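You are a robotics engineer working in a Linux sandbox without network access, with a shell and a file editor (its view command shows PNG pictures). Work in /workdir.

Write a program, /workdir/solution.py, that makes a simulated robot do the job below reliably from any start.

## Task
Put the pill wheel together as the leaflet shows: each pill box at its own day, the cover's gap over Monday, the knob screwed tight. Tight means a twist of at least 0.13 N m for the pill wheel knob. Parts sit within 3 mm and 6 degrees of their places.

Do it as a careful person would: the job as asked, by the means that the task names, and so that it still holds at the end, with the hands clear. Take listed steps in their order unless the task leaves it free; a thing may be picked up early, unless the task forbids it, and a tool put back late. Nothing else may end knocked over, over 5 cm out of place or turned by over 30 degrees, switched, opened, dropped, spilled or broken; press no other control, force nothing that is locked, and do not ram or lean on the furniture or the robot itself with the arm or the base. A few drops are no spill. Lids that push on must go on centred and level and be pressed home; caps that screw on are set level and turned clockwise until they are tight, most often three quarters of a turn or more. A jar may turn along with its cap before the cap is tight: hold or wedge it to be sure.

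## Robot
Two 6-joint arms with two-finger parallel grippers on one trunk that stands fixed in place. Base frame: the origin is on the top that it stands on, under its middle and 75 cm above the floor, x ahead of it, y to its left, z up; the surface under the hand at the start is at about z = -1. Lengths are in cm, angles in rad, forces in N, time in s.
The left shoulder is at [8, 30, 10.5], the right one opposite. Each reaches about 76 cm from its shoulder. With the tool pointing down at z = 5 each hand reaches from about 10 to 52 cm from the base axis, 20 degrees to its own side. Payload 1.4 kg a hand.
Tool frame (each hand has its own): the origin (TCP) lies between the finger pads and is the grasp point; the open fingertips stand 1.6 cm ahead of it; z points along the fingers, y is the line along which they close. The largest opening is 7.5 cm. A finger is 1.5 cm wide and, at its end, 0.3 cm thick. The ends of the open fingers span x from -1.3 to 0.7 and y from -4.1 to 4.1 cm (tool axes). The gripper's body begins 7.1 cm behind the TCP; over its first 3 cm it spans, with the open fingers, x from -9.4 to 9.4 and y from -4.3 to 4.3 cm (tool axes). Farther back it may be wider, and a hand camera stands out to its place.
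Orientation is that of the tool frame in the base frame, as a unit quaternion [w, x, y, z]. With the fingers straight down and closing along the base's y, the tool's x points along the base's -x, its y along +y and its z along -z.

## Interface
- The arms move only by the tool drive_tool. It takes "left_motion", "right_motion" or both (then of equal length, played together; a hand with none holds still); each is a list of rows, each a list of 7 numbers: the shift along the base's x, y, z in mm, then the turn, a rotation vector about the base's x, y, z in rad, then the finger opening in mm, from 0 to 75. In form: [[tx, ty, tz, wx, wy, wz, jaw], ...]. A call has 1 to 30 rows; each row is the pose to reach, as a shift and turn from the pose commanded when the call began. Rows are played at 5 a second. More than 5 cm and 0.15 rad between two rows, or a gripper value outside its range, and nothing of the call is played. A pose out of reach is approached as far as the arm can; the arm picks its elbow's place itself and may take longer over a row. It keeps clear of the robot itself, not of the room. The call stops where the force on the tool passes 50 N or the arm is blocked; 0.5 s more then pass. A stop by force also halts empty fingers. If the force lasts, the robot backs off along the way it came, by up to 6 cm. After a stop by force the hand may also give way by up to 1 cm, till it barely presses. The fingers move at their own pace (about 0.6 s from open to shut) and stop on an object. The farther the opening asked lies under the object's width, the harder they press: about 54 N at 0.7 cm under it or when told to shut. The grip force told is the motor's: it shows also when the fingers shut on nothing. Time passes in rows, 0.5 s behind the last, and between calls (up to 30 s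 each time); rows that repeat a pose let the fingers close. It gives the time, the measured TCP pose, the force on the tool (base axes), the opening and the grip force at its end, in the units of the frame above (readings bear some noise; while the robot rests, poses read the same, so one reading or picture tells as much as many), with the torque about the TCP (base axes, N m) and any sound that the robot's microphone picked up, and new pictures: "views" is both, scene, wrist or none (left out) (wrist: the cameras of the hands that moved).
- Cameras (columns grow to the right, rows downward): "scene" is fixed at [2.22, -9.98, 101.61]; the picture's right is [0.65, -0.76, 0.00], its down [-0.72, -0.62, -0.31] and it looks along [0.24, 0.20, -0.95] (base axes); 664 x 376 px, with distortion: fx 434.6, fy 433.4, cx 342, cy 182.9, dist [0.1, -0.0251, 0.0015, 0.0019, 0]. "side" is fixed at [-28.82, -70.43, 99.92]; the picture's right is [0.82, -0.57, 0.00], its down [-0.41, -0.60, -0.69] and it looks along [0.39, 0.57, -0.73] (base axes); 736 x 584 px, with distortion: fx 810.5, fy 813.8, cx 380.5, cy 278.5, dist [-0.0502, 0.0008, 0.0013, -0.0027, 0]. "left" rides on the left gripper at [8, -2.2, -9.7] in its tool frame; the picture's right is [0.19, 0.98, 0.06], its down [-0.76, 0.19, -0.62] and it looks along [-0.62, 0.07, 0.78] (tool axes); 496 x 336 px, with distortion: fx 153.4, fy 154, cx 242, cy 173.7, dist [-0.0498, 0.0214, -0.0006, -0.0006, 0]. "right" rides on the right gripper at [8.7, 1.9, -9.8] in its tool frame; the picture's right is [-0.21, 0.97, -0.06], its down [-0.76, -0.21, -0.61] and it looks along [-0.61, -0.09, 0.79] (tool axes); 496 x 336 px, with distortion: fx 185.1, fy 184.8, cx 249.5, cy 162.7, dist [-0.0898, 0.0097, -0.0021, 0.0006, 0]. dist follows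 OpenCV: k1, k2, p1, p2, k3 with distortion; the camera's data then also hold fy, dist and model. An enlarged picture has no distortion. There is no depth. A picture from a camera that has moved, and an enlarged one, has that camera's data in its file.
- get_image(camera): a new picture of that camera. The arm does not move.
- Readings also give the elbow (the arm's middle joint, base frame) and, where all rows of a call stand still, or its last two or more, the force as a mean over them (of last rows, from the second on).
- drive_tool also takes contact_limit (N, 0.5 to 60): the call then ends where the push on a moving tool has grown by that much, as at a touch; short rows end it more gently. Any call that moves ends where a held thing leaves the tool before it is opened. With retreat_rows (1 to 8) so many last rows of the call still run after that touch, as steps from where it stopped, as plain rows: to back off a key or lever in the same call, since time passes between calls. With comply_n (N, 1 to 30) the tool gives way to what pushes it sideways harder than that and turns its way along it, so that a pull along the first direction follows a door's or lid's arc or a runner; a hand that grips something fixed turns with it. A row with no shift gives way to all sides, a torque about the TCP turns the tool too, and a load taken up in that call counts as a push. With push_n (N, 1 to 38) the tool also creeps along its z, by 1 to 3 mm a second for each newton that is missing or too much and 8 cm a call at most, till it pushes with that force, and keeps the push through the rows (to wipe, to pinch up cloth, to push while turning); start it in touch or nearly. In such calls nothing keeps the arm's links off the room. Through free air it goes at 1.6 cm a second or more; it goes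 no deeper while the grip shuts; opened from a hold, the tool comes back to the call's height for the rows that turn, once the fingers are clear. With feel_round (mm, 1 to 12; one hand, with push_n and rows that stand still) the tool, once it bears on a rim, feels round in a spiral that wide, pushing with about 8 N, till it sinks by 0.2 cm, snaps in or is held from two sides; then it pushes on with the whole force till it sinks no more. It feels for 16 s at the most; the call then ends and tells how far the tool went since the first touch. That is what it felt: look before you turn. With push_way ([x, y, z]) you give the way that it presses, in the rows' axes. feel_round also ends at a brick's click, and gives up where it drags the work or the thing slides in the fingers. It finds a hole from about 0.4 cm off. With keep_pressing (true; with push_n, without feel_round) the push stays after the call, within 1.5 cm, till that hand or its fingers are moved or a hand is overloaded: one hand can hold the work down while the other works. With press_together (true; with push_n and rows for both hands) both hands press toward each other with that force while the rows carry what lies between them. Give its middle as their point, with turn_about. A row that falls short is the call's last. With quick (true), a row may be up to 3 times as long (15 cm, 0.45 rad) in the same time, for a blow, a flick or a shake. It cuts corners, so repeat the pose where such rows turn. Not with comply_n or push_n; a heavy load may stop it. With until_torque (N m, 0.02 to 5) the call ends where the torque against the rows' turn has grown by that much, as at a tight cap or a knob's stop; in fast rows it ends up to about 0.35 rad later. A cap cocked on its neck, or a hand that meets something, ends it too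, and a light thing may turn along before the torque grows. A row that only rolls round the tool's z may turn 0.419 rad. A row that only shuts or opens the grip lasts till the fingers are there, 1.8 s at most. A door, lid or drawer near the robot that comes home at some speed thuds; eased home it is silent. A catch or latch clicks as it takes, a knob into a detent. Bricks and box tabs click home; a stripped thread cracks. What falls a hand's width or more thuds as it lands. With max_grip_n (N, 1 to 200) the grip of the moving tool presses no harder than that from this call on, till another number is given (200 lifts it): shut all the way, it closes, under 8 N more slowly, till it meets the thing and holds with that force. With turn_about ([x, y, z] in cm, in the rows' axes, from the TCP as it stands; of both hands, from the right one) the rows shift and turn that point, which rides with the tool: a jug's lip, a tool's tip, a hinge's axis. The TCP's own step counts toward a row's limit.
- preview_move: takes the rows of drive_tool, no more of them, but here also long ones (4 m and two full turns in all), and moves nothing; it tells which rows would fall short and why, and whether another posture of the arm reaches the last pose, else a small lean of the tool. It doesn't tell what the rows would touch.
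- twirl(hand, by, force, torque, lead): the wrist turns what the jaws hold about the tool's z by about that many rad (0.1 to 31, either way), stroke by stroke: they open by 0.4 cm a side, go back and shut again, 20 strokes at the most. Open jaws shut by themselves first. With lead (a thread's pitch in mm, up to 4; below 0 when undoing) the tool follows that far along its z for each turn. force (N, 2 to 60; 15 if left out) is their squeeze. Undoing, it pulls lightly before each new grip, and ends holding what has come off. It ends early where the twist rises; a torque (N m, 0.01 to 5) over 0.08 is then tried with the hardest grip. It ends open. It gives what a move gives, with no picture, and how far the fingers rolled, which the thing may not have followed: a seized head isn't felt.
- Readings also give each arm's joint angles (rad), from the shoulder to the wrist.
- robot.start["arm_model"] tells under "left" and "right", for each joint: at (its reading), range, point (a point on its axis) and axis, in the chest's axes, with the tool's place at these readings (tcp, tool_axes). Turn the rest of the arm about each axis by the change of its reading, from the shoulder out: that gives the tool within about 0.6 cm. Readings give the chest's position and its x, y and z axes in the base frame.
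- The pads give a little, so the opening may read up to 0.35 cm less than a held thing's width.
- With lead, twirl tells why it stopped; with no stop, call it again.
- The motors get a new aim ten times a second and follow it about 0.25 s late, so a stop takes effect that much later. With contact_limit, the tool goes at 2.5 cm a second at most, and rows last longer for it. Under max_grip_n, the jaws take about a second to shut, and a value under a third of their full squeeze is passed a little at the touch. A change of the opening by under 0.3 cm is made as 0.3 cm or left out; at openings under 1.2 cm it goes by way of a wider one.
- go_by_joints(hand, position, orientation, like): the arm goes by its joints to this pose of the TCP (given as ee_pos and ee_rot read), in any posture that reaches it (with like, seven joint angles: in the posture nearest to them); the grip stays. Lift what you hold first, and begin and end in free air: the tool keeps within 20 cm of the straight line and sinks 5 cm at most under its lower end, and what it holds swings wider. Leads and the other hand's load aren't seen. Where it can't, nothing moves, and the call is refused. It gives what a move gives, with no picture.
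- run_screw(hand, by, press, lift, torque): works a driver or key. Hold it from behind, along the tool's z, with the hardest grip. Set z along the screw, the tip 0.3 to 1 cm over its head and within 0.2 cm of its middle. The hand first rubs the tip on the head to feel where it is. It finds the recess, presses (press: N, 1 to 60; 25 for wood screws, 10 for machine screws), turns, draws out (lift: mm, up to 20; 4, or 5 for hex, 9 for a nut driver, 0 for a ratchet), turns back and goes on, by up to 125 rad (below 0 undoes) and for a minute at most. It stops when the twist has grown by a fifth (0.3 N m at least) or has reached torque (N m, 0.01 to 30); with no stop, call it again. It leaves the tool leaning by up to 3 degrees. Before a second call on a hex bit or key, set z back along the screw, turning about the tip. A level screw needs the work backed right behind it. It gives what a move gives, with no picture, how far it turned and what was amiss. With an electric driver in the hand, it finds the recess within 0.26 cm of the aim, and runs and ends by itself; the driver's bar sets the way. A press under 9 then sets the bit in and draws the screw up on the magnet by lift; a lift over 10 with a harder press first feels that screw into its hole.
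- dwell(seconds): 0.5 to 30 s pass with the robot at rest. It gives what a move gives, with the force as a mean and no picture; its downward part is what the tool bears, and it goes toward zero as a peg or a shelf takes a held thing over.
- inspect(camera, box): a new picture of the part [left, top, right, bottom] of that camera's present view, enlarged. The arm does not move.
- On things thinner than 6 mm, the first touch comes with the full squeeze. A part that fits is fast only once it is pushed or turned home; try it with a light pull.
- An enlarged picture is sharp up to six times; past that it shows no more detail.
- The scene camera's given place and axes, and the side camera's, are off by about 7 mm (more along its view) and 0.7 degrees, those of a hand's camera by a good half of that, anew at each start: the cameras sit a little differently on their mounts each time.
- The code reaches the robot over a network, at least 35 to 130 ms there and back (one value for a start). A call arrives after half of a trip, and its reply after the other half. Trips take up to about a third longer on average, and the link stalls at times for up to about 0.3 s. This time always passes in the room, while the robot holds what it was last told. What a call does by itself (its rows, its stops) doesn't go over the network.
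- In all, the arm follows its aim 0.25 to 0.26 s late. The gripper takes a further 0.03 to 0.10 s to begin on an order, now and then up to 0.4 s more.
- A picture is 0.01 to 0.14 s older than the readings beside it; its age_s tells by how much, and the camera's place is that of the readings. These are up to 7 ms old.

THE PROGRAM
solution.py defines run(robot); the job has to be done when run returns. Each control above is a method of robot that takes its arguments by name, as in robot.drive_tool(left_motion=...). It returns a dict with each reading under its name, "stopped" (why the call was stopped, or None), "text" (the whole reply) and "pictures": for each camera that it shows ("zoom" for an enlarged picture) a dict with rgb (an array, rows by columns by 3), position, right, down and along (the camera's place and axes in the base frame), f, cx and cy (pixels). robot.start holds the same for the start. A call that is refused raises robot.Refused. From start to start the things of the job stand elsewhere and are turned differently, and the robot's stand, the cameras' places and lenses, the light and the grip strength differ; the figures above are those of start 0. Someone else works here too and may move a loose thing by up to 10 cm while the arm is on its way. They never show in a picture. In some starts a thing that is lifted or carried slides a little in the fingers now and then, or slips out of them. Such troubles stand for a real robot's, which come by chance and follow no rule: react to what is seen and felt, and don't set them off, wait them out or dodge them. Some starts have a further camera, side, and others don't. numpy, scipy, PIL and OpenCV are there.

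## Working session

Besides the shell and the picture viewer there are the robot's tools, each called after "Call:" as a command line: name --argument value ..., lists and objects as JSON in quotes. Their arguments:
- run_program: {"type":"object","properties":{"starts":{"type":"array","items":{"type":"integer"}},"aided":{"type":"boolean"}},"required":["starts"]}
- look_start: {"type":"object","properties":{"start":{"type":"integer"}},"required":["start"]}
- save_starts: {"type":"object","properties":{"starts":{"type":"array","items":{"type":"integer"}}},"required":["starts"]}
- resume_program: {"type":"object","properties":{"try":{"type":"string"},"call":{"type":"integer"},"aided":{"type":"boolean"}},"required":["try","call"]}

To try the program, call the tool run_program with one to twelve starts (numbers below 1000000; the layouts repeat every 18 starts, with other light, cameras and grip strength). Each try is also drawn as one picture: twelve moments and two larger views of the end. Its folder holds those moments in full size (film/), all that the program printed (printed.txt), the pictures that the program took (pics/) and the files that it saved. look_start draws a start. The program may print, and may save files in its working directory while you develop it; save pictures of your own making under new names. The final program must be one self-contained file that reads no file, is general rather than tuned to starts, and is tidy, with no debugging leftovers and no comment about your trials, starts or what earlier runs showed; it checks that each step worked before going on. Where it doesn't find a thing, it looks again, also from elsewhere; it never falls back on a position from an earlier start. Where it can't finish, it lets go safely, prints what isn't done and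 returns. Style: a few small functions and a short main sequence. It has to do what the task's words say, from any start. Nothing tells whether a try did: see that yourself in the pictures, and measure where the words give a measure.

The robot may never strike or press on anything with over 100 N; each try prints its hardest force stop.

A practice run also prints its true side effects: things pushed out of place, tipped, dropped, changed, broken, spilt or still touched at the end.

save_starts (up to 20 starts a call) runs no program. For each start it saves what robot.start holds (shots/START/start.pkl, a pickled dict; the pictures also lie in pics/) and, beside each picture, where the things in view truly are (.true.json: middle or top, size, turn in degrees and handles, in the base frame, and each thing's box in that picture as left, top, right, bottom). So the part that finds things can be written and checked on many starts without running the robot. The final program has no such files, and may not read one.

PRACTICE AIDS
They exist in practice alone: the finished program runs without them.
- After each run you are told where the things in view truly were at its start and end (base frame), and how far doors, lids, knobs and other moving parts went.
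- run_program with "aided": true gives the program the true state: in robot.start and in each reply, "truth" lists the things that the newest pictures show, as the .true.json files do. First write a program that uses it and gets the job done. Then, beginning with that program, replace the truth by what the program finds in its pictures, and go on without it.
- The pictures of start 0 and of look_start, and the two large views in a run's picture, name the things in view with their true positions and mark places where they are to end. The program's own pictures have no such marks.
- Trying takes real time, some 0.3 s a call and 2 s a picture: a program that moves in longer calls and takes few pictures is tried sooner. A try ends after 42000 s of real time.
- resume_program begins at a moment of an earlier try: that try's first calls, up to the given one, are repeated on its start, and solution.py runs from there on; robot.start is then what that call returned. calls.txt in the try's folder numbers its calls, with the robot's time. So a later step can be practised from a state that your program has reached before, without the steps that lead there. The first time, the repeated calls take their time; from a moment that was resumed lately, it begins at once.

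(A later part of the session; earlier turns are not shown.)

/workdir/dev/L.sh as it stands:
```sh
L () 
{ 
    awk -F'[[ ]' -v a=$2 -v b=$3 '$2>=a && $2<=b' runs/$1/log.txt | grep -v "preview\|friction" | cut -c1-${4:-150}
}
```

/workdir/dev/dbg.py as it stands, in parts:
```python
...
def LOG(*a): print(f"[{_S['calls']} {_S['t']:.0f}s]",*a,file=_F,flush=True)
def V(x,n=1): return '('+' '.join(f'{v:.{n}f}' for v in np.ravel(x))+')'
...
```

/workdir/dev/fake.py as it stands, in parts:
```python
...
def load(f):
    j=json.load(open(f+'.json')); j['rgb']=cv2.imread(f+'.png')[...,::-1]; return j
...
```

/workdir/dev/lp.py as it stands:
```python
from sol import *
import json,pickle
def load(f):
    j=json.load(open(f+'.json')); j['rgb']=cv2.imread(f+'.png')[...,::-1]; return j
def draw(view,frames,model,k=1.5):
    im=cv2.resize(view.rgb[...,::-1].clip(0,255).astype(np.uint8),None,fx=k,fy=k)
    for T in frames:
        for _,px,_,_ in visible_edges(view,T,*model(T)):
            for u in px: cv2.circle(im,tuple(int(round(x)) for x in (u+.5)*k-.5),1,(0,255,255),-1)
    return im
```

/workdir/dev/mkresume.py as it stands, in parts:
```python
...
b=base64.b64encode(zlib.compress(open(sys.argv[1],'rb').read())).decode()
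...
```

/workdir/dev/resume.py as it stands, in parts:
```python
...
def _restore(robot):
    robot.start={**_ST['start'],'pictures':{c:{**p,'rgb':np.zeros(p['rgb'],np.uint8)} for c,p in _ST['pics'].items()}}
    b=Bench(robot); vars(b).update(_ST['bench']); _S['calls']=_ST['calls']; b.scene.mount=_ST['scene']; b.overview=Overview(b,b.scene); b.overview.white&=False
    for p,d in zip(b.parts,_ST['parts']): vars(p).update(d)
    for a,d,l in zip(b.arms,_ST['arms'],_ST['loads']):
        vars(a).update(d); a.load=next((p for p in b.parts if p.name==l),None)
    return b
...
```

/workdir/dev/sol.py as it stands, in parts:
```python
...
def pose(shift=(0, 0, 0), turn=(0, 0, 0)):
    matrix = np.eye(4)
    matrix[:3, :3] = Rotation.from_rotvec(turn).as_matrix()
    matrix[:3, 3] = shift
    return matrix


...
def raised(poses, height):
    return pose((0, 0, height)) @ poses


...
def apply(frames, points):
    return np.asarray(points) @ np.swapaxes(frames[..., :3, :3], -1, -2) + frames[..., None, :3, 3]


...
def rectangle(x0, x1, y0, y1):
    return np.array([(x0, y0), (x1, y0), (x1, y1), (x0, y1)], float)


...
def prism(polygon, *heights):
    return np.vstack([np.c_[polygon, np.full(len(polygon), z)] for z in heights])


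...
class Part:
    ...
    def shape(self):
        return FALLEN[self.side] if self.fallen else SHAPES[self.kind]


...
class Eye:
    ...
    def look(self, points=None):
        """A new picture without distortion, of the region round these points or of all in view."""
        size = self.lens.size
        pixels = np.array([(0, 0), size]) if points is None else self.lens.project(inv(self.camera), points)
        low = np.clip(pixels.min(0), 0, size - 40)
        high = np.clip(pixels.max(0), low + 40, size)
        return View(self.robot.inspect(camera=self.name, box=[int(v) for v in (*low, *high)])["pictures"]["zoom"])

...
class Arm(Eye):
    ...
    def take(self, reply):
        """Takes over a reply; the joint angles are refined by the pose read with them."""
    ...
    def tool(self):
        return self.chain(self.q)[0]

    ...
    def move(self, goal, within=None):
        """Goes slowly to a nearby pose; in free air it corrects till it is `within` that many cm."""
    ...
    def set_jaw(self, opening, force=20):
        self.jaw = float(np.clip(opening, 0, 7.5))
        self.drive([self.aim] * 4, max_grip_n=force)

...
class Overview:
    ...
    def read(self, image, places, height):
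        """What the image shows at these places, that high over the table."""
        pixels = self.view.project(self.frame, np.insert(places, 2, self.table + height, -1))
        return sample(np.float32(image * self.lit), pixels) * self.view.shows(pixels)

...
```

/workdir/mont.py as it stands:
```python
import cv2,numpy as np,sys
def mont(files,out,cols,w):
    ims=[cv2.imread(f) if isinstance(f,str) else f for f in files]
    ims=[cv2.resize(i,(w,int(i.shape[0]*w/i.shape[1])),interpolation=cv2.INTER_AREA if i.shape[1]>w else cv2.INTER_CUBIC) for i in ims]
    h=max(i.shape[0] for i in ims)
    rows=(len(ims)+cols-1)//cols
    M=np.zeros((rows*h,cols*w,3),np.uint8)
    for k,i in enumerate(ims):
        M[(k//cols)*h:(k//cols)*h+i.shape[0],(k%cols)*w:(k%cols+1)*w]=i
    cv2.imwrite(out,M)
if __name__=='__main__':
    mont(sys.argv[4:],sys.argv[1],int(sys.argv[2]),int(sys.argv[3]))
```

View /workdir/v/a.jpg

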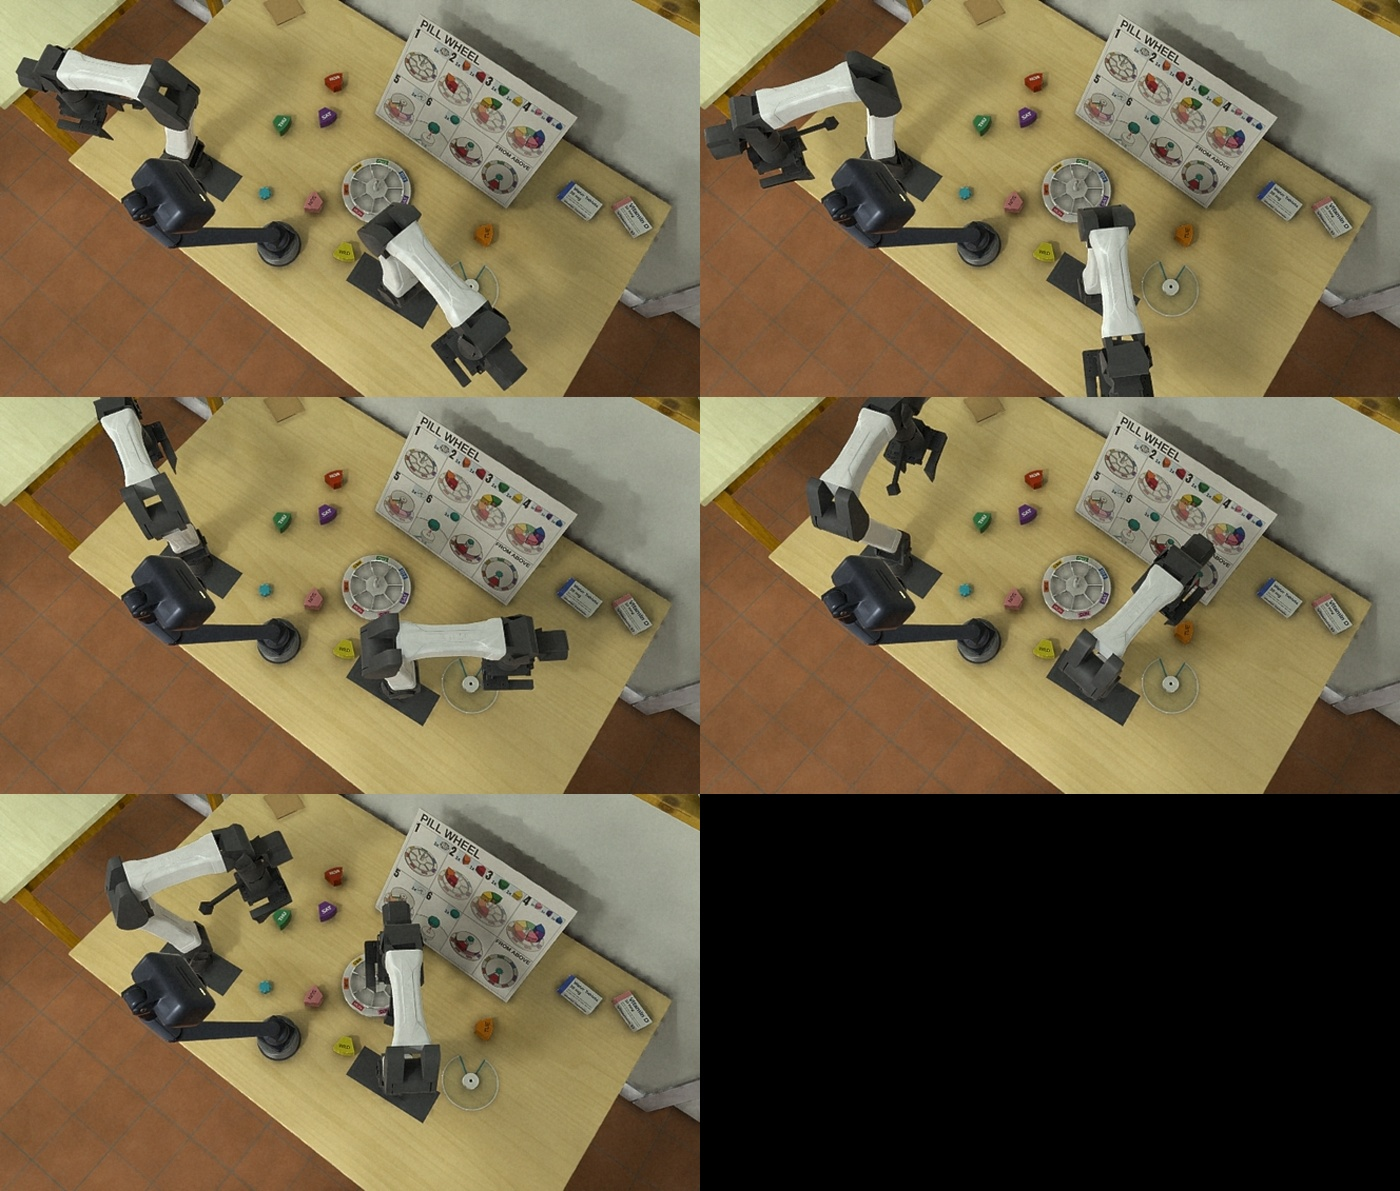

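```bash
cd /workdir && . dev/L.sh; L 041_start327 100 185 | cut -c1-200 | head -70; python3 - <<'E'
import json,glob
for f in sorted(glob.glob('runs/041_start327/pics/1[0-8]*_zoom.json')):
    j=json.load(open(f)); 
    if j['f']<700: print(f[-13:-10],[round(x) for x in j['position']],round(j['f']),end=' | ')
E
```

```text
[101 153s]   see s Mon 0.91 d (9.2 6.0 -8.0 0.8 -0.3 52.8) z (-0.80)
[102 153s]   see s Tue 0.96 d (5.8 3.7 -8.2 0.7 -0.7 -68.6) z (-0.82)
[103 153s]   see s Wed 0.85 d (4.5 2.3 -6.8 0.6 -0.3 -161.0) z (-0.68)
[104 153s]   see s Thu 0.90 d (2.0 3.5 -9.7 0.1 0.4 -88.3) z (-0.97)
[105 153s] SETBACK see_part the Friday box is not where it should be share 0.35
[106 153s] SETBACK see_part the Friday box is not where it should be share 0.38
[107 153s] SETBACK see_part the Friday box is not where it should be share 0.28
[108 153s] SETBACK see_part the Friday box is not where it should be share 0.42
[109 153s]   see s Sat 0.87 d (4.6 4.7 -7.7 0.7 0.1 -114.7) z (-0.77)
[110 153s]   see s Sun 0.78 d (1.7 -1.3 -5.8 0.2 -0.5 92.3) z (-0.58)
[111 153s]   see s kno 0.79 d (2.0 4.6 -8.2 0.4 -0.3 -10.2) z (-0.82)
[115 194s] SETBACK see_part the Friday box is not where it should be share 0.37
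[116 194s] SETBACK see_part the Friday box is not where it should be share 0.37
[117 194s] SETBACK see_part the Friday box is not where it should be share 0.29
[118 194s] SETBACK see_part the Friday box is not where it should be share 0.42
[119 194s]   see s cov 0.97 d (3.1 -0.2 -4.5 -0.2 -0.3 22.7) z (-0.45)
[123 231s] SETBACK see_part the Friday box is not where it should be share 0.36
[124 231s] SETBACK see_part the Friday box is not where it should be share 0.38
[125 231s] SETBACK see_part the Friday box is not where it should be share 0.36
[126 231s] SETBACK see_part the Friday box is not where it should be share 0.44
[132 276s] SETBACK see_part the Friday box is not where it should be share 0.38
[133 276s] SETBACK see_part the Friday box is not where it should be share 0.37
[134 276s] SETBACK see_part the Friday box is not where it should be share 0.38
[135 276s] SETBACK see_part the Friday box is not where it should be share 0.43
[141 319s] SETBACK see_part the Friday box is not where it should be share 0.12
[142 319s] SETBACK see_part the Friday box is not where it should be share 0.38
[143 319s] SETBACK see_part the Friday box is not where it should be share 0.37
[144 319s] SETBACK see_part the Friday box is not where it should be share 0.42
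[146 319s] SETBACK see_part the Friday box is not where it should be share 0.50
[147 319s] SETBACK see_part the Friday box is not where it should be share 0.57
[148 319s] SETBACK see_part the Friday box is not where it should be share 0.51
[149 319s]   see l Fri~2+1 0.91 d (-0.4 8.1 -1.8 -5.3 16.9 70.2) z (-0.18)
[150 319s] SURVEY wheel (25.2 -13.2) (-95.8) dia (17.91) Mo(46.1 13.1 52.8) Tu(29.1 -42.4 -68.6) We(6.7 -15.5 -161.0) Th(27.5 18.4 -88.3) Fr(15.5 -22.
[151 319s] PLAN Monday box left from (46.1 13.1 0.1) lean (0) w (3.9) to (26.0 4.0 0.1) False
[155 367s]   see l Mon 1.00 d (-4.4 3.1 -8.7 0.4 0.1 -0.6) z (-0.87)
[160 374s]   see l Mon 1.00 d (-0.6 -1.8 1.7 0.2 -0.1 -0.2) z (-0.70)
[166 382s]   see l Mon 0.98 d (-0.2 -0.8 0.0 -0.2 0.8 0.1) z (0.48)
[166 382s]   picked gap 3.87 grip 15.7 hold (-1.0 -1.0 1.2 0.6 0.6 0.2)
[171 392s]   see l Mon 0.92 d (1.4 3.1 -5.9 -0.1 0.3 -15.0) z (-0.59)
[172 392s] PLAN Monday box right from (26.1 4.3 -0.5) lean (0) w (3.9) to (20.5 -12.7 1.4) True
[177 405s]   see r Mon 0.96 d (2.6 -1.9 4.4 1.2 0.3 0.8) z (-0.15)
[180 409s]   see r Mon 0.95 d (-0.9 0.9 0.3 0.4 0.2 0.2) z (-0.11)
000 [-21, -36, 136] 525 | 001 [-21, -36, 136] 525 | 003 [-21, -36, 136] 525 | 019 [-21, -36, 136] 525 | 030 [-21, -36, 136] 525 | 038 [12, 37, 25] 124 | 042 [12, -37, 25] 144 | 052 [-21, -36, 136] 525 | 061 [15, 30, 25] 124 | 065 [16, -30, 25] 144 | 066 [16, -30, 25] 584 | 067 [16, -30, 25] 584 | 068 [16, -30, 25] 584 | 106 [19, -23, 23] 470 | 071 [-21, -36, 136] 525 | 079 [13, 23, 25] 124 | 107 [19, -23, 23] 351 | 088 [8, -22, 17] 551 | 108 [19, -23, 23] 324 | 090 [-21, -36, 136] 525 | 091 [-21, -36, 136] 525 | 093 [-21, -36, 136] 525 | 109 [-21, -36, 136] 525 | 110 [17, -19, 28] 407 | 120 [-21, -36, 136] 525 | 128 [12, 36, 25] 124 | 132 [13, -37, 25] 144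 | 113 [16, -16, 24] 378 | 142 [-21, -36, 136] 525 | 150 [15, 30, 25] 124 | 155 [15, -30, 25] 144 | 156 [15, -30, 25] 610 | 157 [15, -30, 25] 610 | 158 [15, -30, 25] 610 | 115 [18, -20, 22] 297 | 161 [-21, -36, 136] 525 | 169 [13, 24, 25] 124 | 179 [13, -26, 20] 561 | 182 [-21, -36, 136] 525 | 183 [-21, -36, 136] 525 | 185 [-21, -36, 136] 525 | 200 [-21, -36, 136] 525 | 120 [-21, -36, 136] 525 | 212 [-21, -36, 136] 525 | 220 [12, 36, 25] 124 | 224 [12, -37, 25] 144 | 234 [-21, -36, 136] 525 | 242 [15, 30, 25] 124 | 246 [15, -30, 25] 144 | 247 [15, -30, 25] 603 | 248 [15, -30, 25] 603 | 249 [15, -30, 25] 603 | 252 [-21, -36, 136] 525 | 260 [13, 24, 25] 124 | 270 [15, -23, 19] 590 | 138 [-21, -36, 136] 525 | 148 [-21, -36, 136] 525 | 154 [12, 37, 25] 124 | 156 [12, -37, 25] 144 | 160 [-21, -36, 136] 525 | 166 [15, 30, 25] 124 | 167 [16, -30, 25] 144 | 171 [-21, -36, 136] 525 | 177 [12, 24, 25] 124 | 189 [38, 17, 17] 622 | 
```

```bash
cd /workdir && python3 mont.py v/a.jpg 3 520 runs/041_start327/pics/{154,156,166,167,177}_zoom.png runs/041_start327/fit/149.jpg; python3 - <<'E'
import pickle
s=pickle.load(open('runs/041_start327/fit/state150.pkl','rb'))
print(s['start']['arm_model']['left']['range'])
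E
```

```text
[[-2.58309, 3.01942], [-1.53589, 2.05949], [0.0, 0.0], [0.03491, 3.05433], [-1.53589, 1.53589], [0.03491, 3.10669], [-2.05949, 2.05949]]
```

View /workdir/v/a.jpg

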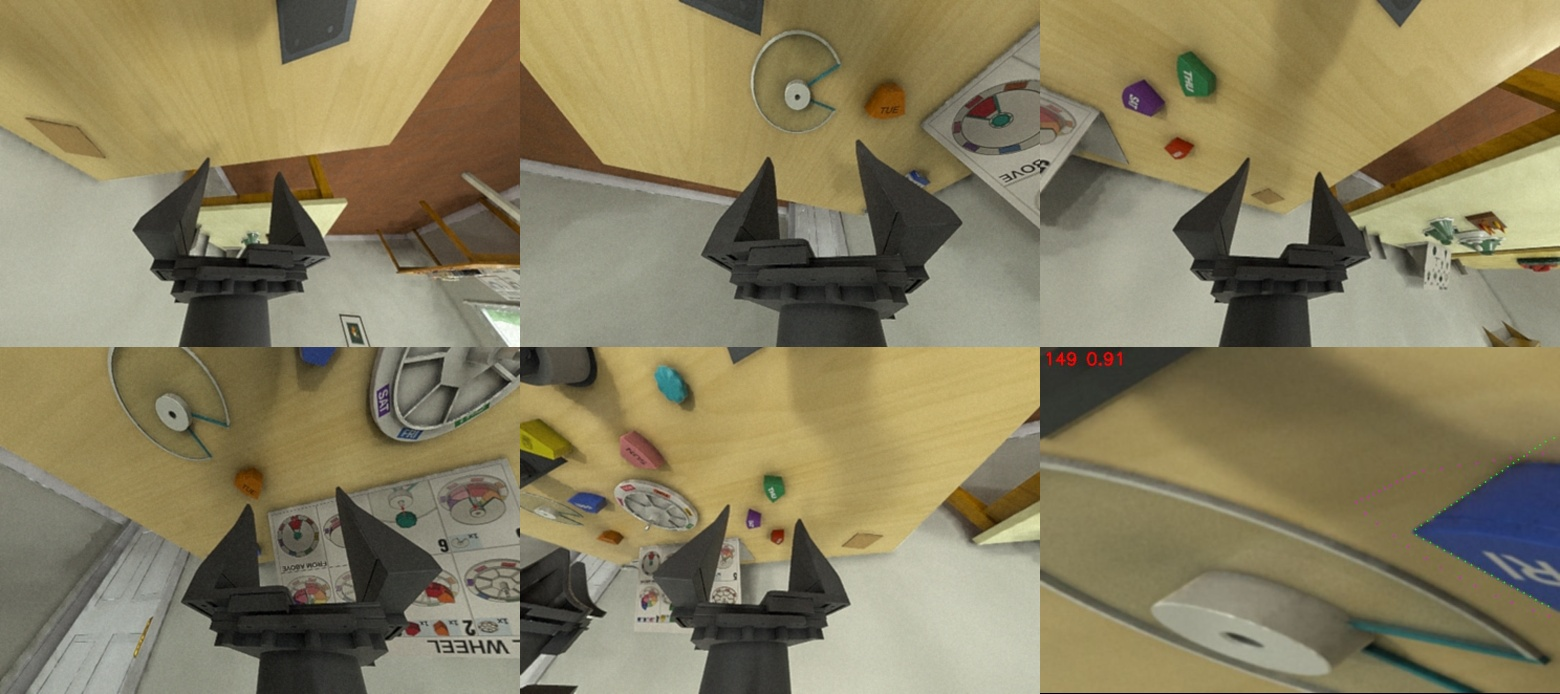

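```bash
cd /workdir && . dev/L.sh; L 041_start312 105 142 | cut -c1-200 | head -40; grep -E "^(12[0-9]|13[0-3]) " runs/041_start312/joints.txt | cut -c1-200; python3 mont.py v/a.jpg 3 520 runs/041_start312/fit/{120,126,131,137}.jpg runs/041_start317/fit/{331,345}.jpg
```

```text
[108 201s]   wheel 0.92 d (-0.6 0.9 -0.6 -0.0 0.2 0.2) load (1.5 0.6 11.7 -0.1 -0.9 -0.9)
[113 208s]   wheel 0.94 d (0.6 0.1 -0.9 -0.1 -0.1 0.2) load (0.5 0.9 0.4 -1.5 -0.0 -0.9)
[113 208s] LOWER Mon (6.4) (0.5 0.9 0.4 -1.5 -0.0 -0.9) aim (0.0 0.0) cam (2 -8 12) L (25)
[113 208s] INSERTED Monday box 21
[116 212s]   wheel 0.87 d (-0.5 -0.6 1.5 0.1 0.1 -0.1)
[117 212s]   see l Mon 0.94 d (-1.0 -0.5 -0.3 -1.3 0.6 1.2) seat (0.4 0.6 -1.4 -2.1 -1.3 0.5)
[117 212s] SEATED Monday box (0.4 0.6 -1.4 -2.1 -1.3 0.5)
[118 212s] PLAN Tuesday box left from (25.9 51.5 0.5) lean (0) w (3.9) to (26.0 52.0 0.5) False
[120 218s]   see l Tue 0.99 d (-5.1 7.7 -4.7 0.7 0.3 0.2) z (-0.47)
[122 220s]   see l Tue 0.99 d (-1.3 0.8 -0.1 0.4 0.0 0.1) z (-0.48)
[126 227s]   see l Tue 0.95 d (-0.4 -0.3 -0.1 0.1 -0.1 0.1) z (1.01)
[126 227s]   picked gap 3.92 grip 16.1 hold (0.7 -0.0 -0.7 0.2 0.1 0.1)
[131 237s] SETBACK see_part the Tuesday box is not where it should be share 0.32
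[135 242s]   wheel 0.98 d (1.2 0.1 0.2 -0.3 0.3 -2.4)
[137 242s] SETBACK see_part the Tuesday box is not where it should be share 0.28
[138 242s] SETBACK see_part the Tuesday box is not where it should be share 0.37
[139 242s] SETBACK see_part the Tuesday box is not where it should be share 0.42
[140 242s] SETBACK see_part the Tuesday box is not where it should be share 0.42
[141 242s] SETBACK see_part the Tuesday box is not where it should be share 0.21
[142 242s]   see s Wed 1.00 d (-4.9 -8.0 -7.6 -0.1 0.0 90.4) z (-0.76)
121 l 7 moved (-21.5 22.0 57.8 -85.6 6.5 -16.0) lead (-7.6 17.5 14.5 -4.9 7.0 -8.0) F (1.0 -0.2 2.3) (-0.05 0.00 0.04)
123 l 7 moved (-1.8 21.1 65.9 -91.2 2.0 3.6) lead (-8.1 17.5 14.5 -4.4 8.1 7.1) F (-0.3 -0.7 3.2) (-0.07 -0.03 -0.04)
124 l 4 moved (-1.1 3.7 0.7 -1.0 1.9 3.4) lead (-7.0 13.8 13.8 -3.4 6.2 3.8) F (0.3 -1.3 2.6) (-0.02 0.00 0.00)
125 l 6 moved (3.6 -9.2 -50.2 65.9 -2.1 -0.0) lead (-5.1 -22.0 -8.5 8.0 -0.7 -1.6) F (-0.5 0.3 -2.9) (0.03 -0.03 -0.02)
127 l 12 moved (-21.6 -103.3 120.9 2.9 -4.6 860.6) lead (-6.0 8.6 7.7 -2.5 -13.6 3.6) F (-0.4 -0.9 1.8) (0.01 0.07 -0.02)
128 l 5 moved (-3.4 14.8 39.1 -55.5 -3.2 9.5) lead (-9.2 13.9 12.7 -11.3 -21.9 2.9) F (0.2 -0.7 2.0) (-0.01 0.05 -0.02)
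129 l 4 moved (-0.0 0.2 0.2 -2.8 0.2 -0.0) lead (-9.2 13.7 12.5 -8.5 -22.1 2.9) F (1.2 -0.5 2.4) (0.01 0.10 0.00)
130 l 9 moved (4.4 -29.7 -86.8 127.1 1.2 0.8) lead (-5.9 -18.1 -17.2 8.9 -3.9 -2.5) F (-0.5 -0.1 -3.8) (0.04 -0.01 -0.01)
132 l 15 moved (-927.8 -402.3 -47.6 279.4 -3.5 -1639.0) lead (-12.2 7.0 -22.7 13.1 -9.2 -20.9) F (3.0 -2.8 -3.5) (0.00 0.04 0.01)
```

View /workdir/v/a.jpg

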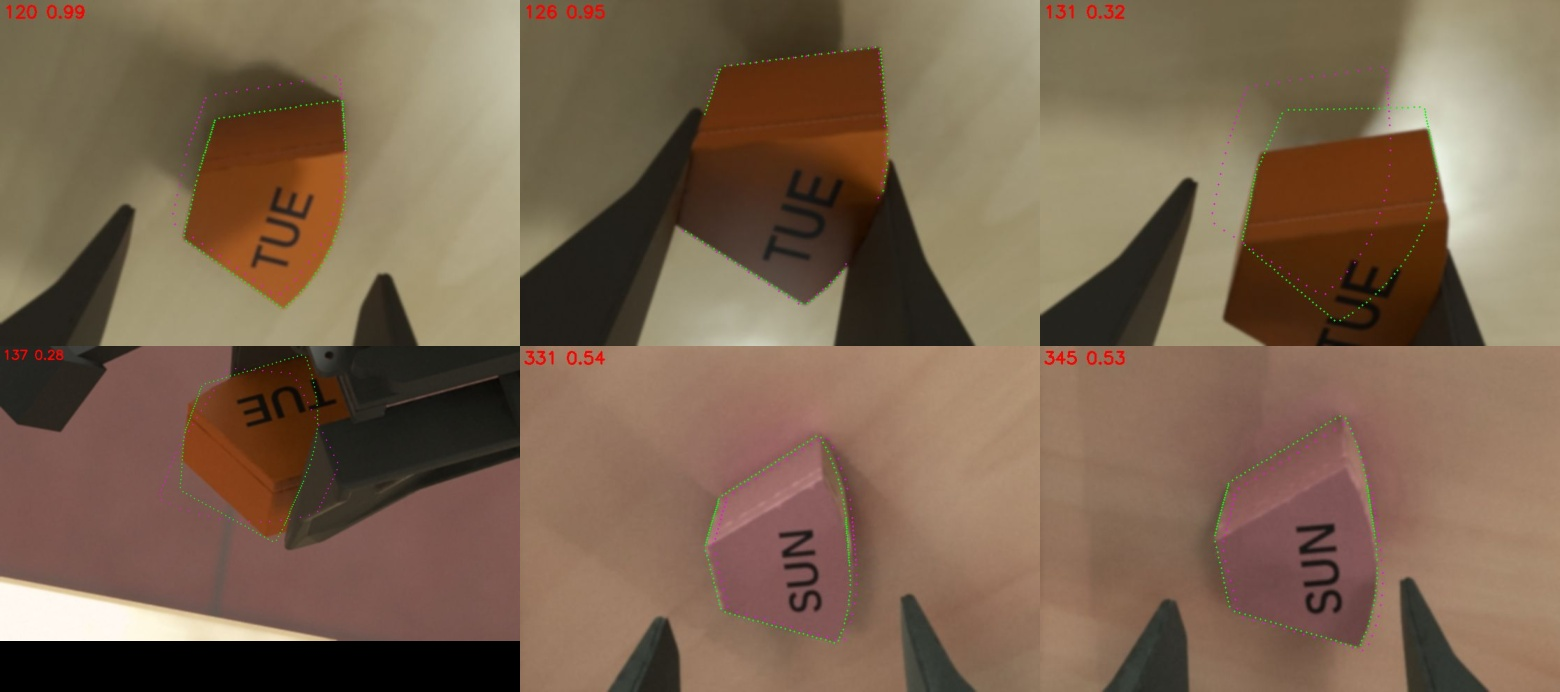

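```bash
cd /workdir && cat build.sh dev/e3.py dev/mkresume.py; grep -n "" runs/041_start312/calls.txt | sed -n 126,150p | cut -c1-160
```

```text
#!/bin/bash
cd /workdir; cat src/p[0-9]*.py > dev/sol.py; cp dev/sol.py solution.py
for h in "$@"; do cat dev/$h >> solution.py; done
python3 -m py_compile solution.py

def _run(robot):
    now=robot.start; b=_restore(robot); _S['calls']=187
    p=b.boxes[3]
    for a in b.arms: a.take(now); a.aim=a.reading
    b.arms[0].aim_known=False
    a=b.arms[1]; a.jaw,a.load=0,p; a.aim=a.reading+np.array([1.2,24.4,-34.4,7.6,2.2,-11.5])/1000
    a.hold=min((inv(g.pose) for g in grasps(b,p)),key=lambda h:norm(difference(a.tool@h,b.wheel@b.seat(p))[3:]))
    try: put_in(b,a,None)
    except Setback as e: print(e); take_stock(b)
    print(persist(b,partial(install,part=p)))
    print(persist(b,partial(install,part=b.boxes[4])))
    persist(b,free_hands)
import sys,base64,zlib
b=base64.b64encode(zlib.compress(open(sys.argv[1],'rb').read())).decode()
open('/workdir/dev/resume.py','w').write(f'''
import base64 as _b64, zlib as _zl
_ST=_pk.loads(_zl.decompress(_b64.b64decode("{b}")))
def _restore(robot):
    robot.start={{**_ST['start'],'pictures':{{c:{{**p,'rgb':np.zeros(p['rgb'],np.uint8)}} for c,p in _ST['pics'].items()}}}}
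    b=Bench(robot); vars(b).update(_ST['bench']); _S['calls']=_ST['calls']; b.scene.mount=_ST['scene']; b.overview=Overview(b,b.scene); b.overview.white&=False
    for p,d in zip(b.parts,_ST['parts']): vars(p).update(d)
    for a,d,l in zip(b.arms,_ST['arms'],_ST['loads']):
        vars(a).update(d); a.load=next((p for p in b.parts if p.name==l),None)
    return b
_run=lambda robot: _go(_restore(robot))
''')
126:126 226.7 s inspect
127:127 231.3 s drive_tool
128:128 233.4 s drive_tool
129:129 234.9 s drive_tool
130:130 237.3 s drive_tool
131:131 237.4 s inspect
132:132 242.1 s drive_tool
133:133 242.2 s inspect
134:134 242.8 s inspect
135:135 243.5 s inspect
136:136 243.8 s inspect
137:137 246.2 s inspect
138:138 250.3 s inspect
139:139 254.3 s inspect
140:140 258.3 s inspect
141:141 262.4 s inspect
142:142 262.8 s inspect
143:143 264.3 s inspect
144:144 265.7 s inspect
145:145 267.3 s inspect
146:146 268.7 s inspect
147:147 270.2 s inspect
148:148 273.9 s inspect
149:149 276.7 s inspect
150:150 279.3 s inspect
```

```bash
cd /workdir && python3 dev/mkresume.py runs/041_start312/fit/state118.pkl && cat > dev/e4.py <<'E'

def _run(robot):
    now=robot.start; b=_restore(robot); _S['calls']=131
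    p=b.boxes[1]
    for a in b.arms: a.take(now); a.aim=a.reading
    b.arms[1].aim_known=False
    a=b.arms[0]; a.jaw=a.gap; a.aim=a.reading+np.array([-5.9,-18.1,-17.2,8.9,-3.9,-2.5])/1000
    def snap(n):
        v=a.look(apply(a.tool,prism(rectangle(-5,5,-6,6),-1,7))); cv2.imwrite(f'x{n}.jpg',v.rgb[...,::-1]); LOG(n,a.gap,V(a.tool[:3,3]),a.reply['left_wrist_force'])
    snap(0)
    a.set_jaw(7.5); snap(1)
    a.move(raised(a.tool,-3)); snap(2)
    a.move(raised(a.tool,3)); snap(3)
    a.move(raised(a.tool,-3)); a.set_jaw(0); snap(4)
    a.set_jaw(5.2); snap(5)
    a.move(raised(a.tool,3)); snap(6)
    a.move(raised(a.tool,-3.6)); snap(7)
    a.set_jaw(6.2); a.move(raised(a.tool,3)); snap(8)
E
./build.sh dbg.py resume.py e4.py
```

```text
Traceback (most recent call last):
  File "/workdir/dev/mkresume.py", line 2, in <module>
    b=base64.b64encode(zlib.compress(open(sys.argv[1],'rb').read())).decode()
                                     ~~~~^^^^^^^^^^^^^^^^^^
FileNotFoundError: [Errno 2] No such file or directory: 'runs/041_start312/fit/state118.pkl'
```

Call:
resume_program --try "041_start312" --call 131

```text
start 312: the program ran to its end; ended at 569 s after 72 calls; force stops 0; side effects: none; picture: runs/042_start312/film.png
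truly, at the start (base frame, cm): pill wheel base middle [34.4, 25.5, 3.8], turned 9.0 degrees; monday pill box middle [44.8, 42.8, 1.5], turned 32.0 degrees; tuesday pill box middle [25.8, 52.0, 1.5], turned -171.0 degrees; wednesday pill box middle [34.6, -8.7, 1.5], turned 91.0 degrees; thursday pill box middle [36.0, 68.7, 1.5], turned -69.0 degrees; friday pill box middle [48.0, 16.1, 1.5], turned 130.0 degrees; saturday pill box middle [34.5, 2.1, 1.5], turned -20.0 degrees; sunday pill box middle [25.8, 41.4, 1.5], turned -154.0 degrees; pill wheel cover middle [16.0, 0.4, 0.7], turned -2.0 degrees; pill wheel knob middle [52.6, 54.1, 0.9], turned -94.0 degrees; medicine box middle [67.6, -24.1, 1.1], turned -127.0 degrees; pill wheel leaflet middle [66.7, 13.3, 13.5], turned -91.0 degrees; medicine box middle [67.2, -37.7, 1.2], turned -109.0 degrees
truly, at the end (base frame, cm): pill wheel base middle [34.4, 25.5, 3.8], turned 9.0 degrees; monday pill box middle [35.2, 20.8, 3.2], turned -81.0 degrees; tuesday pill box middle [2.6, 50.6, 1.8], turned 58.0 degrees; wednesday pill box middle [34.6, -8.7, 1.5], turned 91.0 degrees; thursday pill box middle [36.0, 68.7, 1.5], turned -69.0 degrees; friday pill box middle [48.0, 16.1, 1.5], turned 130.0 degrees; saturday pill box middle [34.5, 2.1, 1.5], turned -20.0 degrees; sunday pill box middle [25.8, 41.4, 1.5], turned -154.0 degrees; pill wheel cover middle [16.0, 0.4, 0.7], turned -2.0 degrees; pill wheel knob middle [52.6, 54.1, 0.9], turned -94.0 degrees; medicine box middle [67.2, -37.7, 1.2], turned -109.0 degrees; medicine box middle [67.6, -24.1, 1.1], turned -127.0 degrees
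<run_path>.Setback: the Sunday box is not where it should be
```

```bash
cd /workdir && ls runs/041_start312/fit/*.pkl | head -8; python3 dev/mkresume.py runs/041_start312/fit/state117.pkl; cat > dev/e4.py <<'E'

def _run(robot):
    now=robot.start; b=_restore(robot); _S['calls']=131
    p=b.boxes[1]
    for a in b.arms: a.take(now); a.aim=a.reading
    b.arms[1].aim_known=False
    a=b.arms[0]; a.jaw=a.gap; a.aim=a.reading+np.array([-5.9,-18.1,-17.2,8.9,-3.9,-2.5])/1000
    def snap(n):
        v=a.look(apply(a.tool,prism(rectangle(-5,5,-6,6),-1,7))); cv2.imwrite(f'x{n}.jpg',v.rgb[...,::-1]); LOG(n,a.gap,V(a.tool[:3,3]),a.reply['left_wrist_force'])
    snap(0)
    a.set_jaw(7.5); snap(1)
    a.move(raised(a.tool,-3)); snap(2)
    a.move(raised(a.tool,3)); snap(3)
    a.move(raised(a.tool,-3)); a.set_jaw(0); snap(4)
    a.set_jaw(5.2); snap(5)
    a.move(raised(a.tool,3)); snap(6)
    a.move(raised(a.tool,-3.6)); snap(7)
    a.set_jaw(6.2); a.move(raised(a.tool,3)); snap(8)
E
./build.sh dbg.py resume.py e4.py; tail -3 solution.py
```

```text
runs/041_start312/fit/state080.pkl
runs/041_start312/fit/state113.pkl
runs/041_start312/fit/state117.pkl
runs/041_start312/fit/state226.pkl
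runs/041_start312/fit/state316.pkl
runs/041_start312/fit/state396.pkl
runs/041_start312/fit/state489.pkl
runs/041_start312/fit/state582.pkl
    a.move(raised(a.tool,3)); snap(6)
    a.move(raised(a.tool,-3.6)); snap(7)
    a.set_jaw(6.2); a.move(raised(a.tool,3)); snap(8)
```

Call:
resume_program --try "041_start312" --call 131

```text
start 312: the program ran to its end; ended at 263 s after 20 calls; force stops 0; side effects: pw tuesday is still touched; picture: runs/043_start312/film.png
truly, at the start (base frame, cm): pill wheel base middle [34.4, 25.5, 3.8], turned 9.0 degrees; monday pill box middle [44.8, 42.8, 1.5], turned 32.0 degrees; tuesday pill box middle [25.8, 52.0, 1.5], turned -171.0 degrees; wednesday pill box middle [34.6, -8.7, 1.5], turned 91.0 degrees; thursday pill box middle [36.0, 68.7, 1.5], turned -69.0 degrees; friday pill box middle [48.0, 16.1, 1.5], turned 130.0 degrees; saturday pill box middle [34.5, 2.1, 1.5], turned -20.0 degrees; sunday pill box middle [25.8, 41.4, 1.5], turned -154.0 degrees; pill wheel cover middle [16.0, 0.4, 0.7], turned -2.0 degrees; pill wheel knob middle [52.6, 54.1, 0.9], turned -94.0 degrees; medicine box middle [67.6, -24.1, 1.1], turned -127.0 degrees; pill wheel leaflet middle [66.7, 13.3, 13.5], turned -91.0 degrees; medicine box middle [67.2, -37.7, 1.2], turned -109.0 degrees
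truly, at the end (base frame, cm): pill wheel base middle [34.4, 25.5, 3.8], turned 9.0 degrees; monday pill box middle [35.2, 20.8, 3.2], turned -81.0 degrees; tuesday pill box middle [25.4, 49.7, 4.2], turned -120.0 degrees; wednesday pill box middle [34.6, -8.7, 1.5], turned 91.0 degrees; thursday pill box middle [36.0, 68.7, 1.5], turned -69.0 degrees; friday pill box middle [48.0, 16.1, 1.5], turned 130.0 degrees; saturday pill box middle [34.5, 2.1, 1.5], turned -20.0 degrees; sunday pill box middle [25.8, 41.4, 1.5], turned -154.0 degrees; pill wheel cover middle [16.0, 0.4, 0.7], turned -2.0 degrees; pill wheel knob middle [52.6, 54.1, 0.9], turned -94.0 degrees
[ WARN:0@1.432] global loadsave.cpp:1063 imwrite_ Unsupported depth image for selected encoder is fallbacked to CV_8U.
```

```bash
cd /workdir && cat runs/043_start312/log.txt | cut -c1-200; python3 mont.py v/a.jpg 5 320 runs/043_start312/x?.jpg
```

```text
[132 237s] 0 5.13 (26.2 51.5 6.4) [0.4, 0.4, -3.8]
[134 239s] 1 7.51 (26.2 51.5 6.5) [0.3, -0.8, -3.7]
[136 242s] 2 7.51 (26.2 51.4 3.5) [-0.7, 0.6, 1.8]
[138 244s] 3 7.51 (26.3 51.2 6.2) [-2.3, 0.4, -4.0]
[141 250s] 4 3.97 (26.1 51.0 3.2) [0.5, 1.4, 3.7]
[143 253s] 5 5.16 (26.1 51.0 3.2) [-0.7, 0.9, 0.4]
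[145 255s] 6 5.16 (26.2 50.9 6.2) [-0.8, 0.4, -3.1]
[147 258s] 7 5.18 (26.0 50.7 3.1) [-0.1, 2.1, 6.9]
[150 263s] 8 6.18 (26.0 50.6 5.9) [-0.9, 0.2, -3.5]
[150 263s] END real 27
```

View /workdir/v/a.jpg

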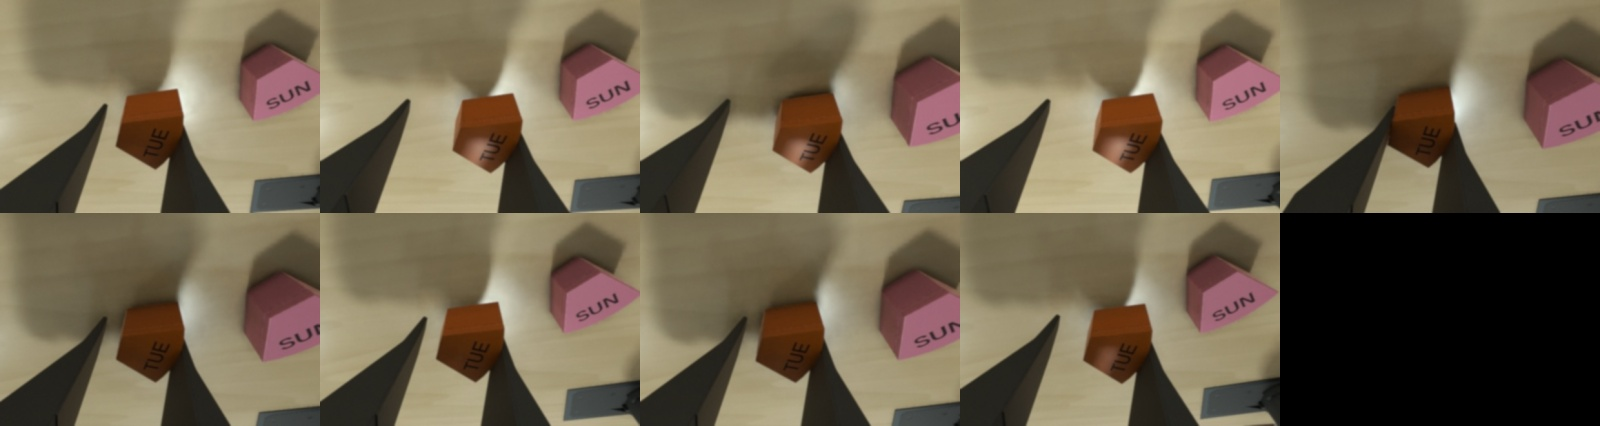

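```bash
cd /workdir && python3 - <<'E'
s=open('dev/e4.py').read()
s=s[:s.index("    a.set_jaw(7.5)")]+'''    down=raised(a.tool,-3)
    a.move(down); snap(1)
    a.move(raised(down,-0.3)@pose(turn=(0.3,0,0))); snap(2)
    a.move(down); a.move(raised(down,3)); snap(3)
    a.move(down)
    a.move(raised(down,-0.3)@pose(turn=(-0.3,0,0))); snap(4)
    a.move(down); snap(5); a.move(raised(down,3)); snap(6)
'''
open('dev/e4.py','w').write(s)
E
./build.sh dbg.py resume.py e4.py
```

```text
(no output)
```

Call:
resume_program --try "041_start312" --call 131

```text
start 312: the program ran to its end; ended at 266 s after 16 calls; force stops 0; side effects: the hand isn't clear of pw tuesday; picture: runs/044_start312/film.png
truly, at the start (base frame, cm): pill wheel base middle [34.4, 25.5, 3.8], turned 9.0 degrees; monday pill box middle [44.8, 42.8, 1.5], turned 32.0 degrees; tuesday pill box middle [25.8, 52.0, 1.5], turned -171.0 degrees; wednesday pill box middle [34.6, -8.7, 1.5], turned 91.0 degrees; thursday pill box middle [36.0, 68.7, 1.5], turned -69.0 degrees; friday pill box middle [48.0, 16.1, 1.5], turned 130.0 degrees; saturday pill box middle [34.5, 2.1, 1.5], turned -20.0 degrees; sunday pill box middle [25.8, 41.4, 1.5], turned -154.0 degrees; pill wheel cover middle [16.0, 0.4, 0.7], turned -2.0 degrees; pill wheel knob middle [52.6, 54.1, 0.9], turned -94.0 degrees; medicine box middle [67.6, -24.1, 1.1], turned -127.0 degrees; pill wheel leaflet middle [66.7, 13.3, 13.5], turned -91.0 degrees; medicine box middle [67.2, -37.7, 1.2], turned -109.0 degrees
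truly, at the end (base frame, cm): pill wheel base middle [34.4, 25.5, 3.8], turned 9.0 degrees; monday pill box middle [35.2, 20.8, 3.2], turned -81.0 degrees; tuesday pill box middle [26.0, 51.0, 1.5], turned -120.0 degrees; wednesday pill box middle [34.6, -8.7, 1.5], turned 91.0 degrees; thursday pill box middle [36.0, 68.7, 1.5], turned -69.0 degrees; friday pill box middle [48.0, 16.1, 1.5], turned 130.0 degrees; saturday pill box middle [34.5, 2.1, 1.5], turned -20.0 degrees; sunday pill box middle [25.8, 41.4, 1.5], turned -154.0 degrees; pill wheel cover middle [16.0, 0.4, 0.7], turned -2.0 degrees; pill wheel knob middle [52.6, 54.1, 0.9], turned -94.0 degrees
[ WARN:0@1.602] global loadsave.cpp:1063 imwrite_ Unsupported depth image for selected encoder is fallbacked to CV_8U.
```

```bash
cd /workdir && cat runs/044_start312/log.txt | cut -c1-200; python3 mont.py v/a.jpg 4 380 runs/044_start312/x?.jpg
```

```text
[132 237s] 0 5.13 (26.2 51.5 6.4) [0.4, 0.4, -3.8]
[134 240s] 1 5.13 (26.1 51.4 3.5) [-1.0, 1.0, 2.7]
[136 245s] 2 5.13 (25.8 50.5 3.8) [-2.4, 1.3, 12.2]
[139 252s] 3 5.13 (26.1 51.5 6.2) [0.3, 0.5, -3.4]
[142 258s] 4 5.13 (26.2 51.6 3.4) [-3.5, -5.1, -0.4]
[144 263s] 5 5.13 (26.2 51.3 3.2) [1.8, 4.6, 0.4]
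[146 265s] 6 5.13 (26.2 51.5 6.1) [-0.1, 0.3, -2.6]
[146 265s] END real 29
```

View /workdir/v/a.jpg

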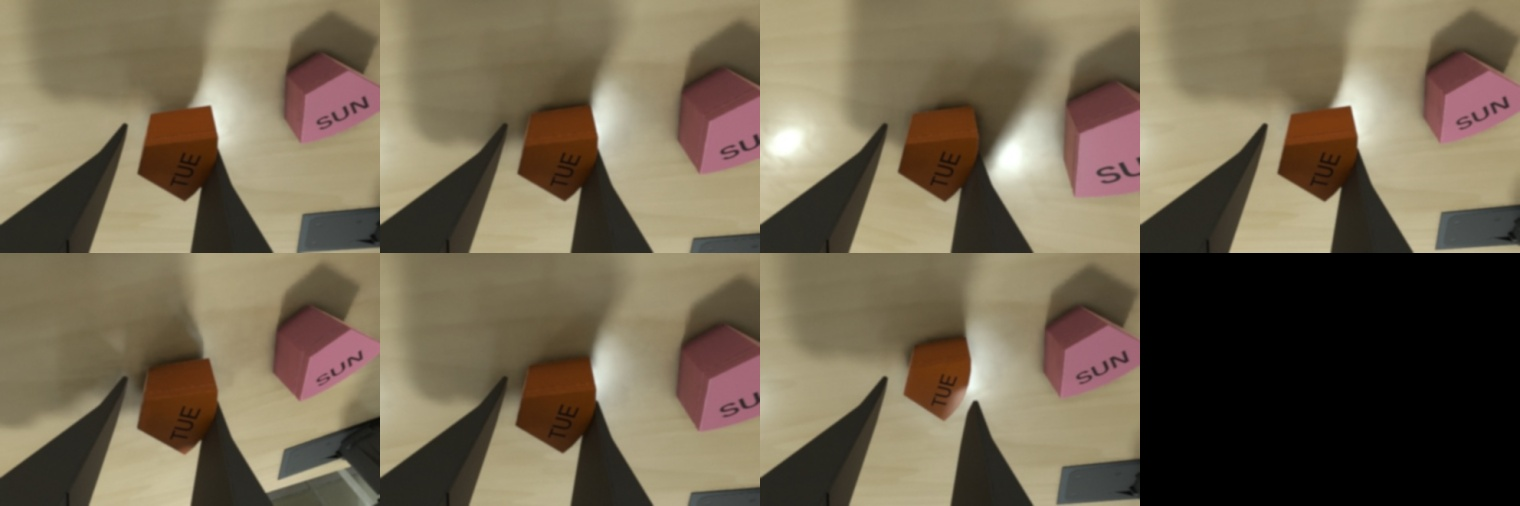

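```bash
cd /workdir && diff -rq src /tmp/src_041; python3 - <<'E'
import pickle,numpy as np
s=pickle.load(open('runs/041_start327/fit/state150.pkl','rb'))
for c,p in s['pics'].items(): print(c,{k:v for k,v in p.items() if k in('f','fy','dist','model','cx','cy','rgb')})
import glob
from collections import Counter
C=Counter(); R=[]
for f in glob.glob('shots/*/start.pkl'):
    st=pickle.load(open(f,'rb'))
    for c,p in st['pictures'].items():
        C[c,p.get('model'),len(p.get('dist',[]))]+=1
        if c in('left','right'): R.append([p['f'],*p['dist'][:2],p['rgb'].shape[1]])
print(C); R=np.array(R); print(R.min(0),R.max(0))
E
cat dev/t_re.py dev/ms.py
```

```text
scene {'f': 518.6, 'cx': 337.4, 'cy': 179.4, 'fy': 519.9, 'dist': array([ 0.0634, -0.0013,  0.0021,  0.0006,  0.    ]), 'model': 'radial', 'rgb': (376, 664, 3)}
right {'f': 186.3, 'cx': 255.2, 'cy': 172.8, 'fy': 185.5, 'dist': array([-0.0393, -0.0019,  0.0001,  0.0012,  0.    ]), 'model': 'radial', 'rgb': (336, 496, 3)}
left {'f': 145.5, 'cx': 242.9, 'cy': 169.8, 'fy': 145.6, 'dist': array([-0.1   ,  0.0156,  0.0014, -0.0021,  0.    ]), 'model': 'radial', 'rgb': (336, 496, 3)}
side {'f': 794.5, 'cx': 378.9, 'cy': 281.8, 'fy': 791.0, 'dist': array([-0.0087, -0.0125, -0.0004, -0.0008,  0.    ]), 'model': 'radial', 'rgb': (584, 736, 3)}
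Counter({('scene', 'radial', 5): 60, ('right', 'radial', 5): 60, ('left', 'radial', 5): 60, ('side', 'radial', 5): 60})
[ 1.289e+02 -1.103e-01 -1.370e-02  4.960e+02] [ 2.33e+02 -3.18e-02  5.29e-02  4.96e+02]
from ms import *
import sys
from multiprocessing import Pool
from t_cue import refit
def edges_of(m,v):
    name,kind,col,sc=m['what']
    if kind=='wheel': return lambda f:wheel_edges(sc,f,col)
    return partial(part_edges,Part(name,kind,DAYS.get(name.split()[0],TEAL)),sc,v)
def job(run):
    out=[]
    for m in measures(run):
        if m['what'][1] not in sys.argv[1]: continue
        v=view_of(m); f,s=refit(m,v,edges_of(m,v))
        out.append(dict(run=run,call=m['call'],day=m['what'][0][:3],eye=m['eye'],args=m['args'],old=(m['found'],m['share']),new=(f,s),start=m['start']))
    return out
if __name__=='__main__':
    cv2.setNumThreads(1)
    with Pool(2) as p: out=sum(p.map(job,RUNS,1),[])
    pickle.dump(out,open(sys.argv[2],'wb'))
    for day in sorted({o['day'] for o in out}):
        pres=[o for o in out if o['day']==day and max(o['old'][1],o['new'][1])>0.58]
        print(day,len(pres),*[np.round(np.percentile([o[k][1] for o in pres],[0,2,10,50]),2) for k in('old','new')])
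    for o in out:
        d=norm(difference(o['old'][0],o['new'][0])[:3])*10
        if 0.42<o['new'][1]<0.66 or (o['old'][1]>0.55 and d>1.2):
            print(o['run'][9:],o['call'],o['day'],o['eye'][0],o['args'][0],o['args'][1][3],f"{o['old'][1]:.2f} {o['new'][1]:.2f} d {d:.1f} from guess",*[f"{norm(difference(o[k][0],o['start'])[:3])*10:.1f}" for k in('old','new')])
from lp import *
import glob,os
def measures(run):
    f=open(f'/workdir/runs/{run}/measures.pkl','rb')
    while True:
        try: m=pickle.load(f)
        except EOFError: return
        m['run']=run; yield m
def view_of(m):
    if m['run'] not in _Z: _Z[m['run']]=sorted(glob.glob(f"/workdir/runs/{m['run']}/pics/*_zoom.png"),key=lambda p:int(os.path.basename(p).split('_')[0]))
    z=_Z[m['run']]
    return View(load(z[m['pic']-1][:-4])) if m['pic']<=len(z) else None
_Z={}
RUNS=sorted(os.path.basename(p) for p in glob.glob('/workdir/runs/030_*'))
```

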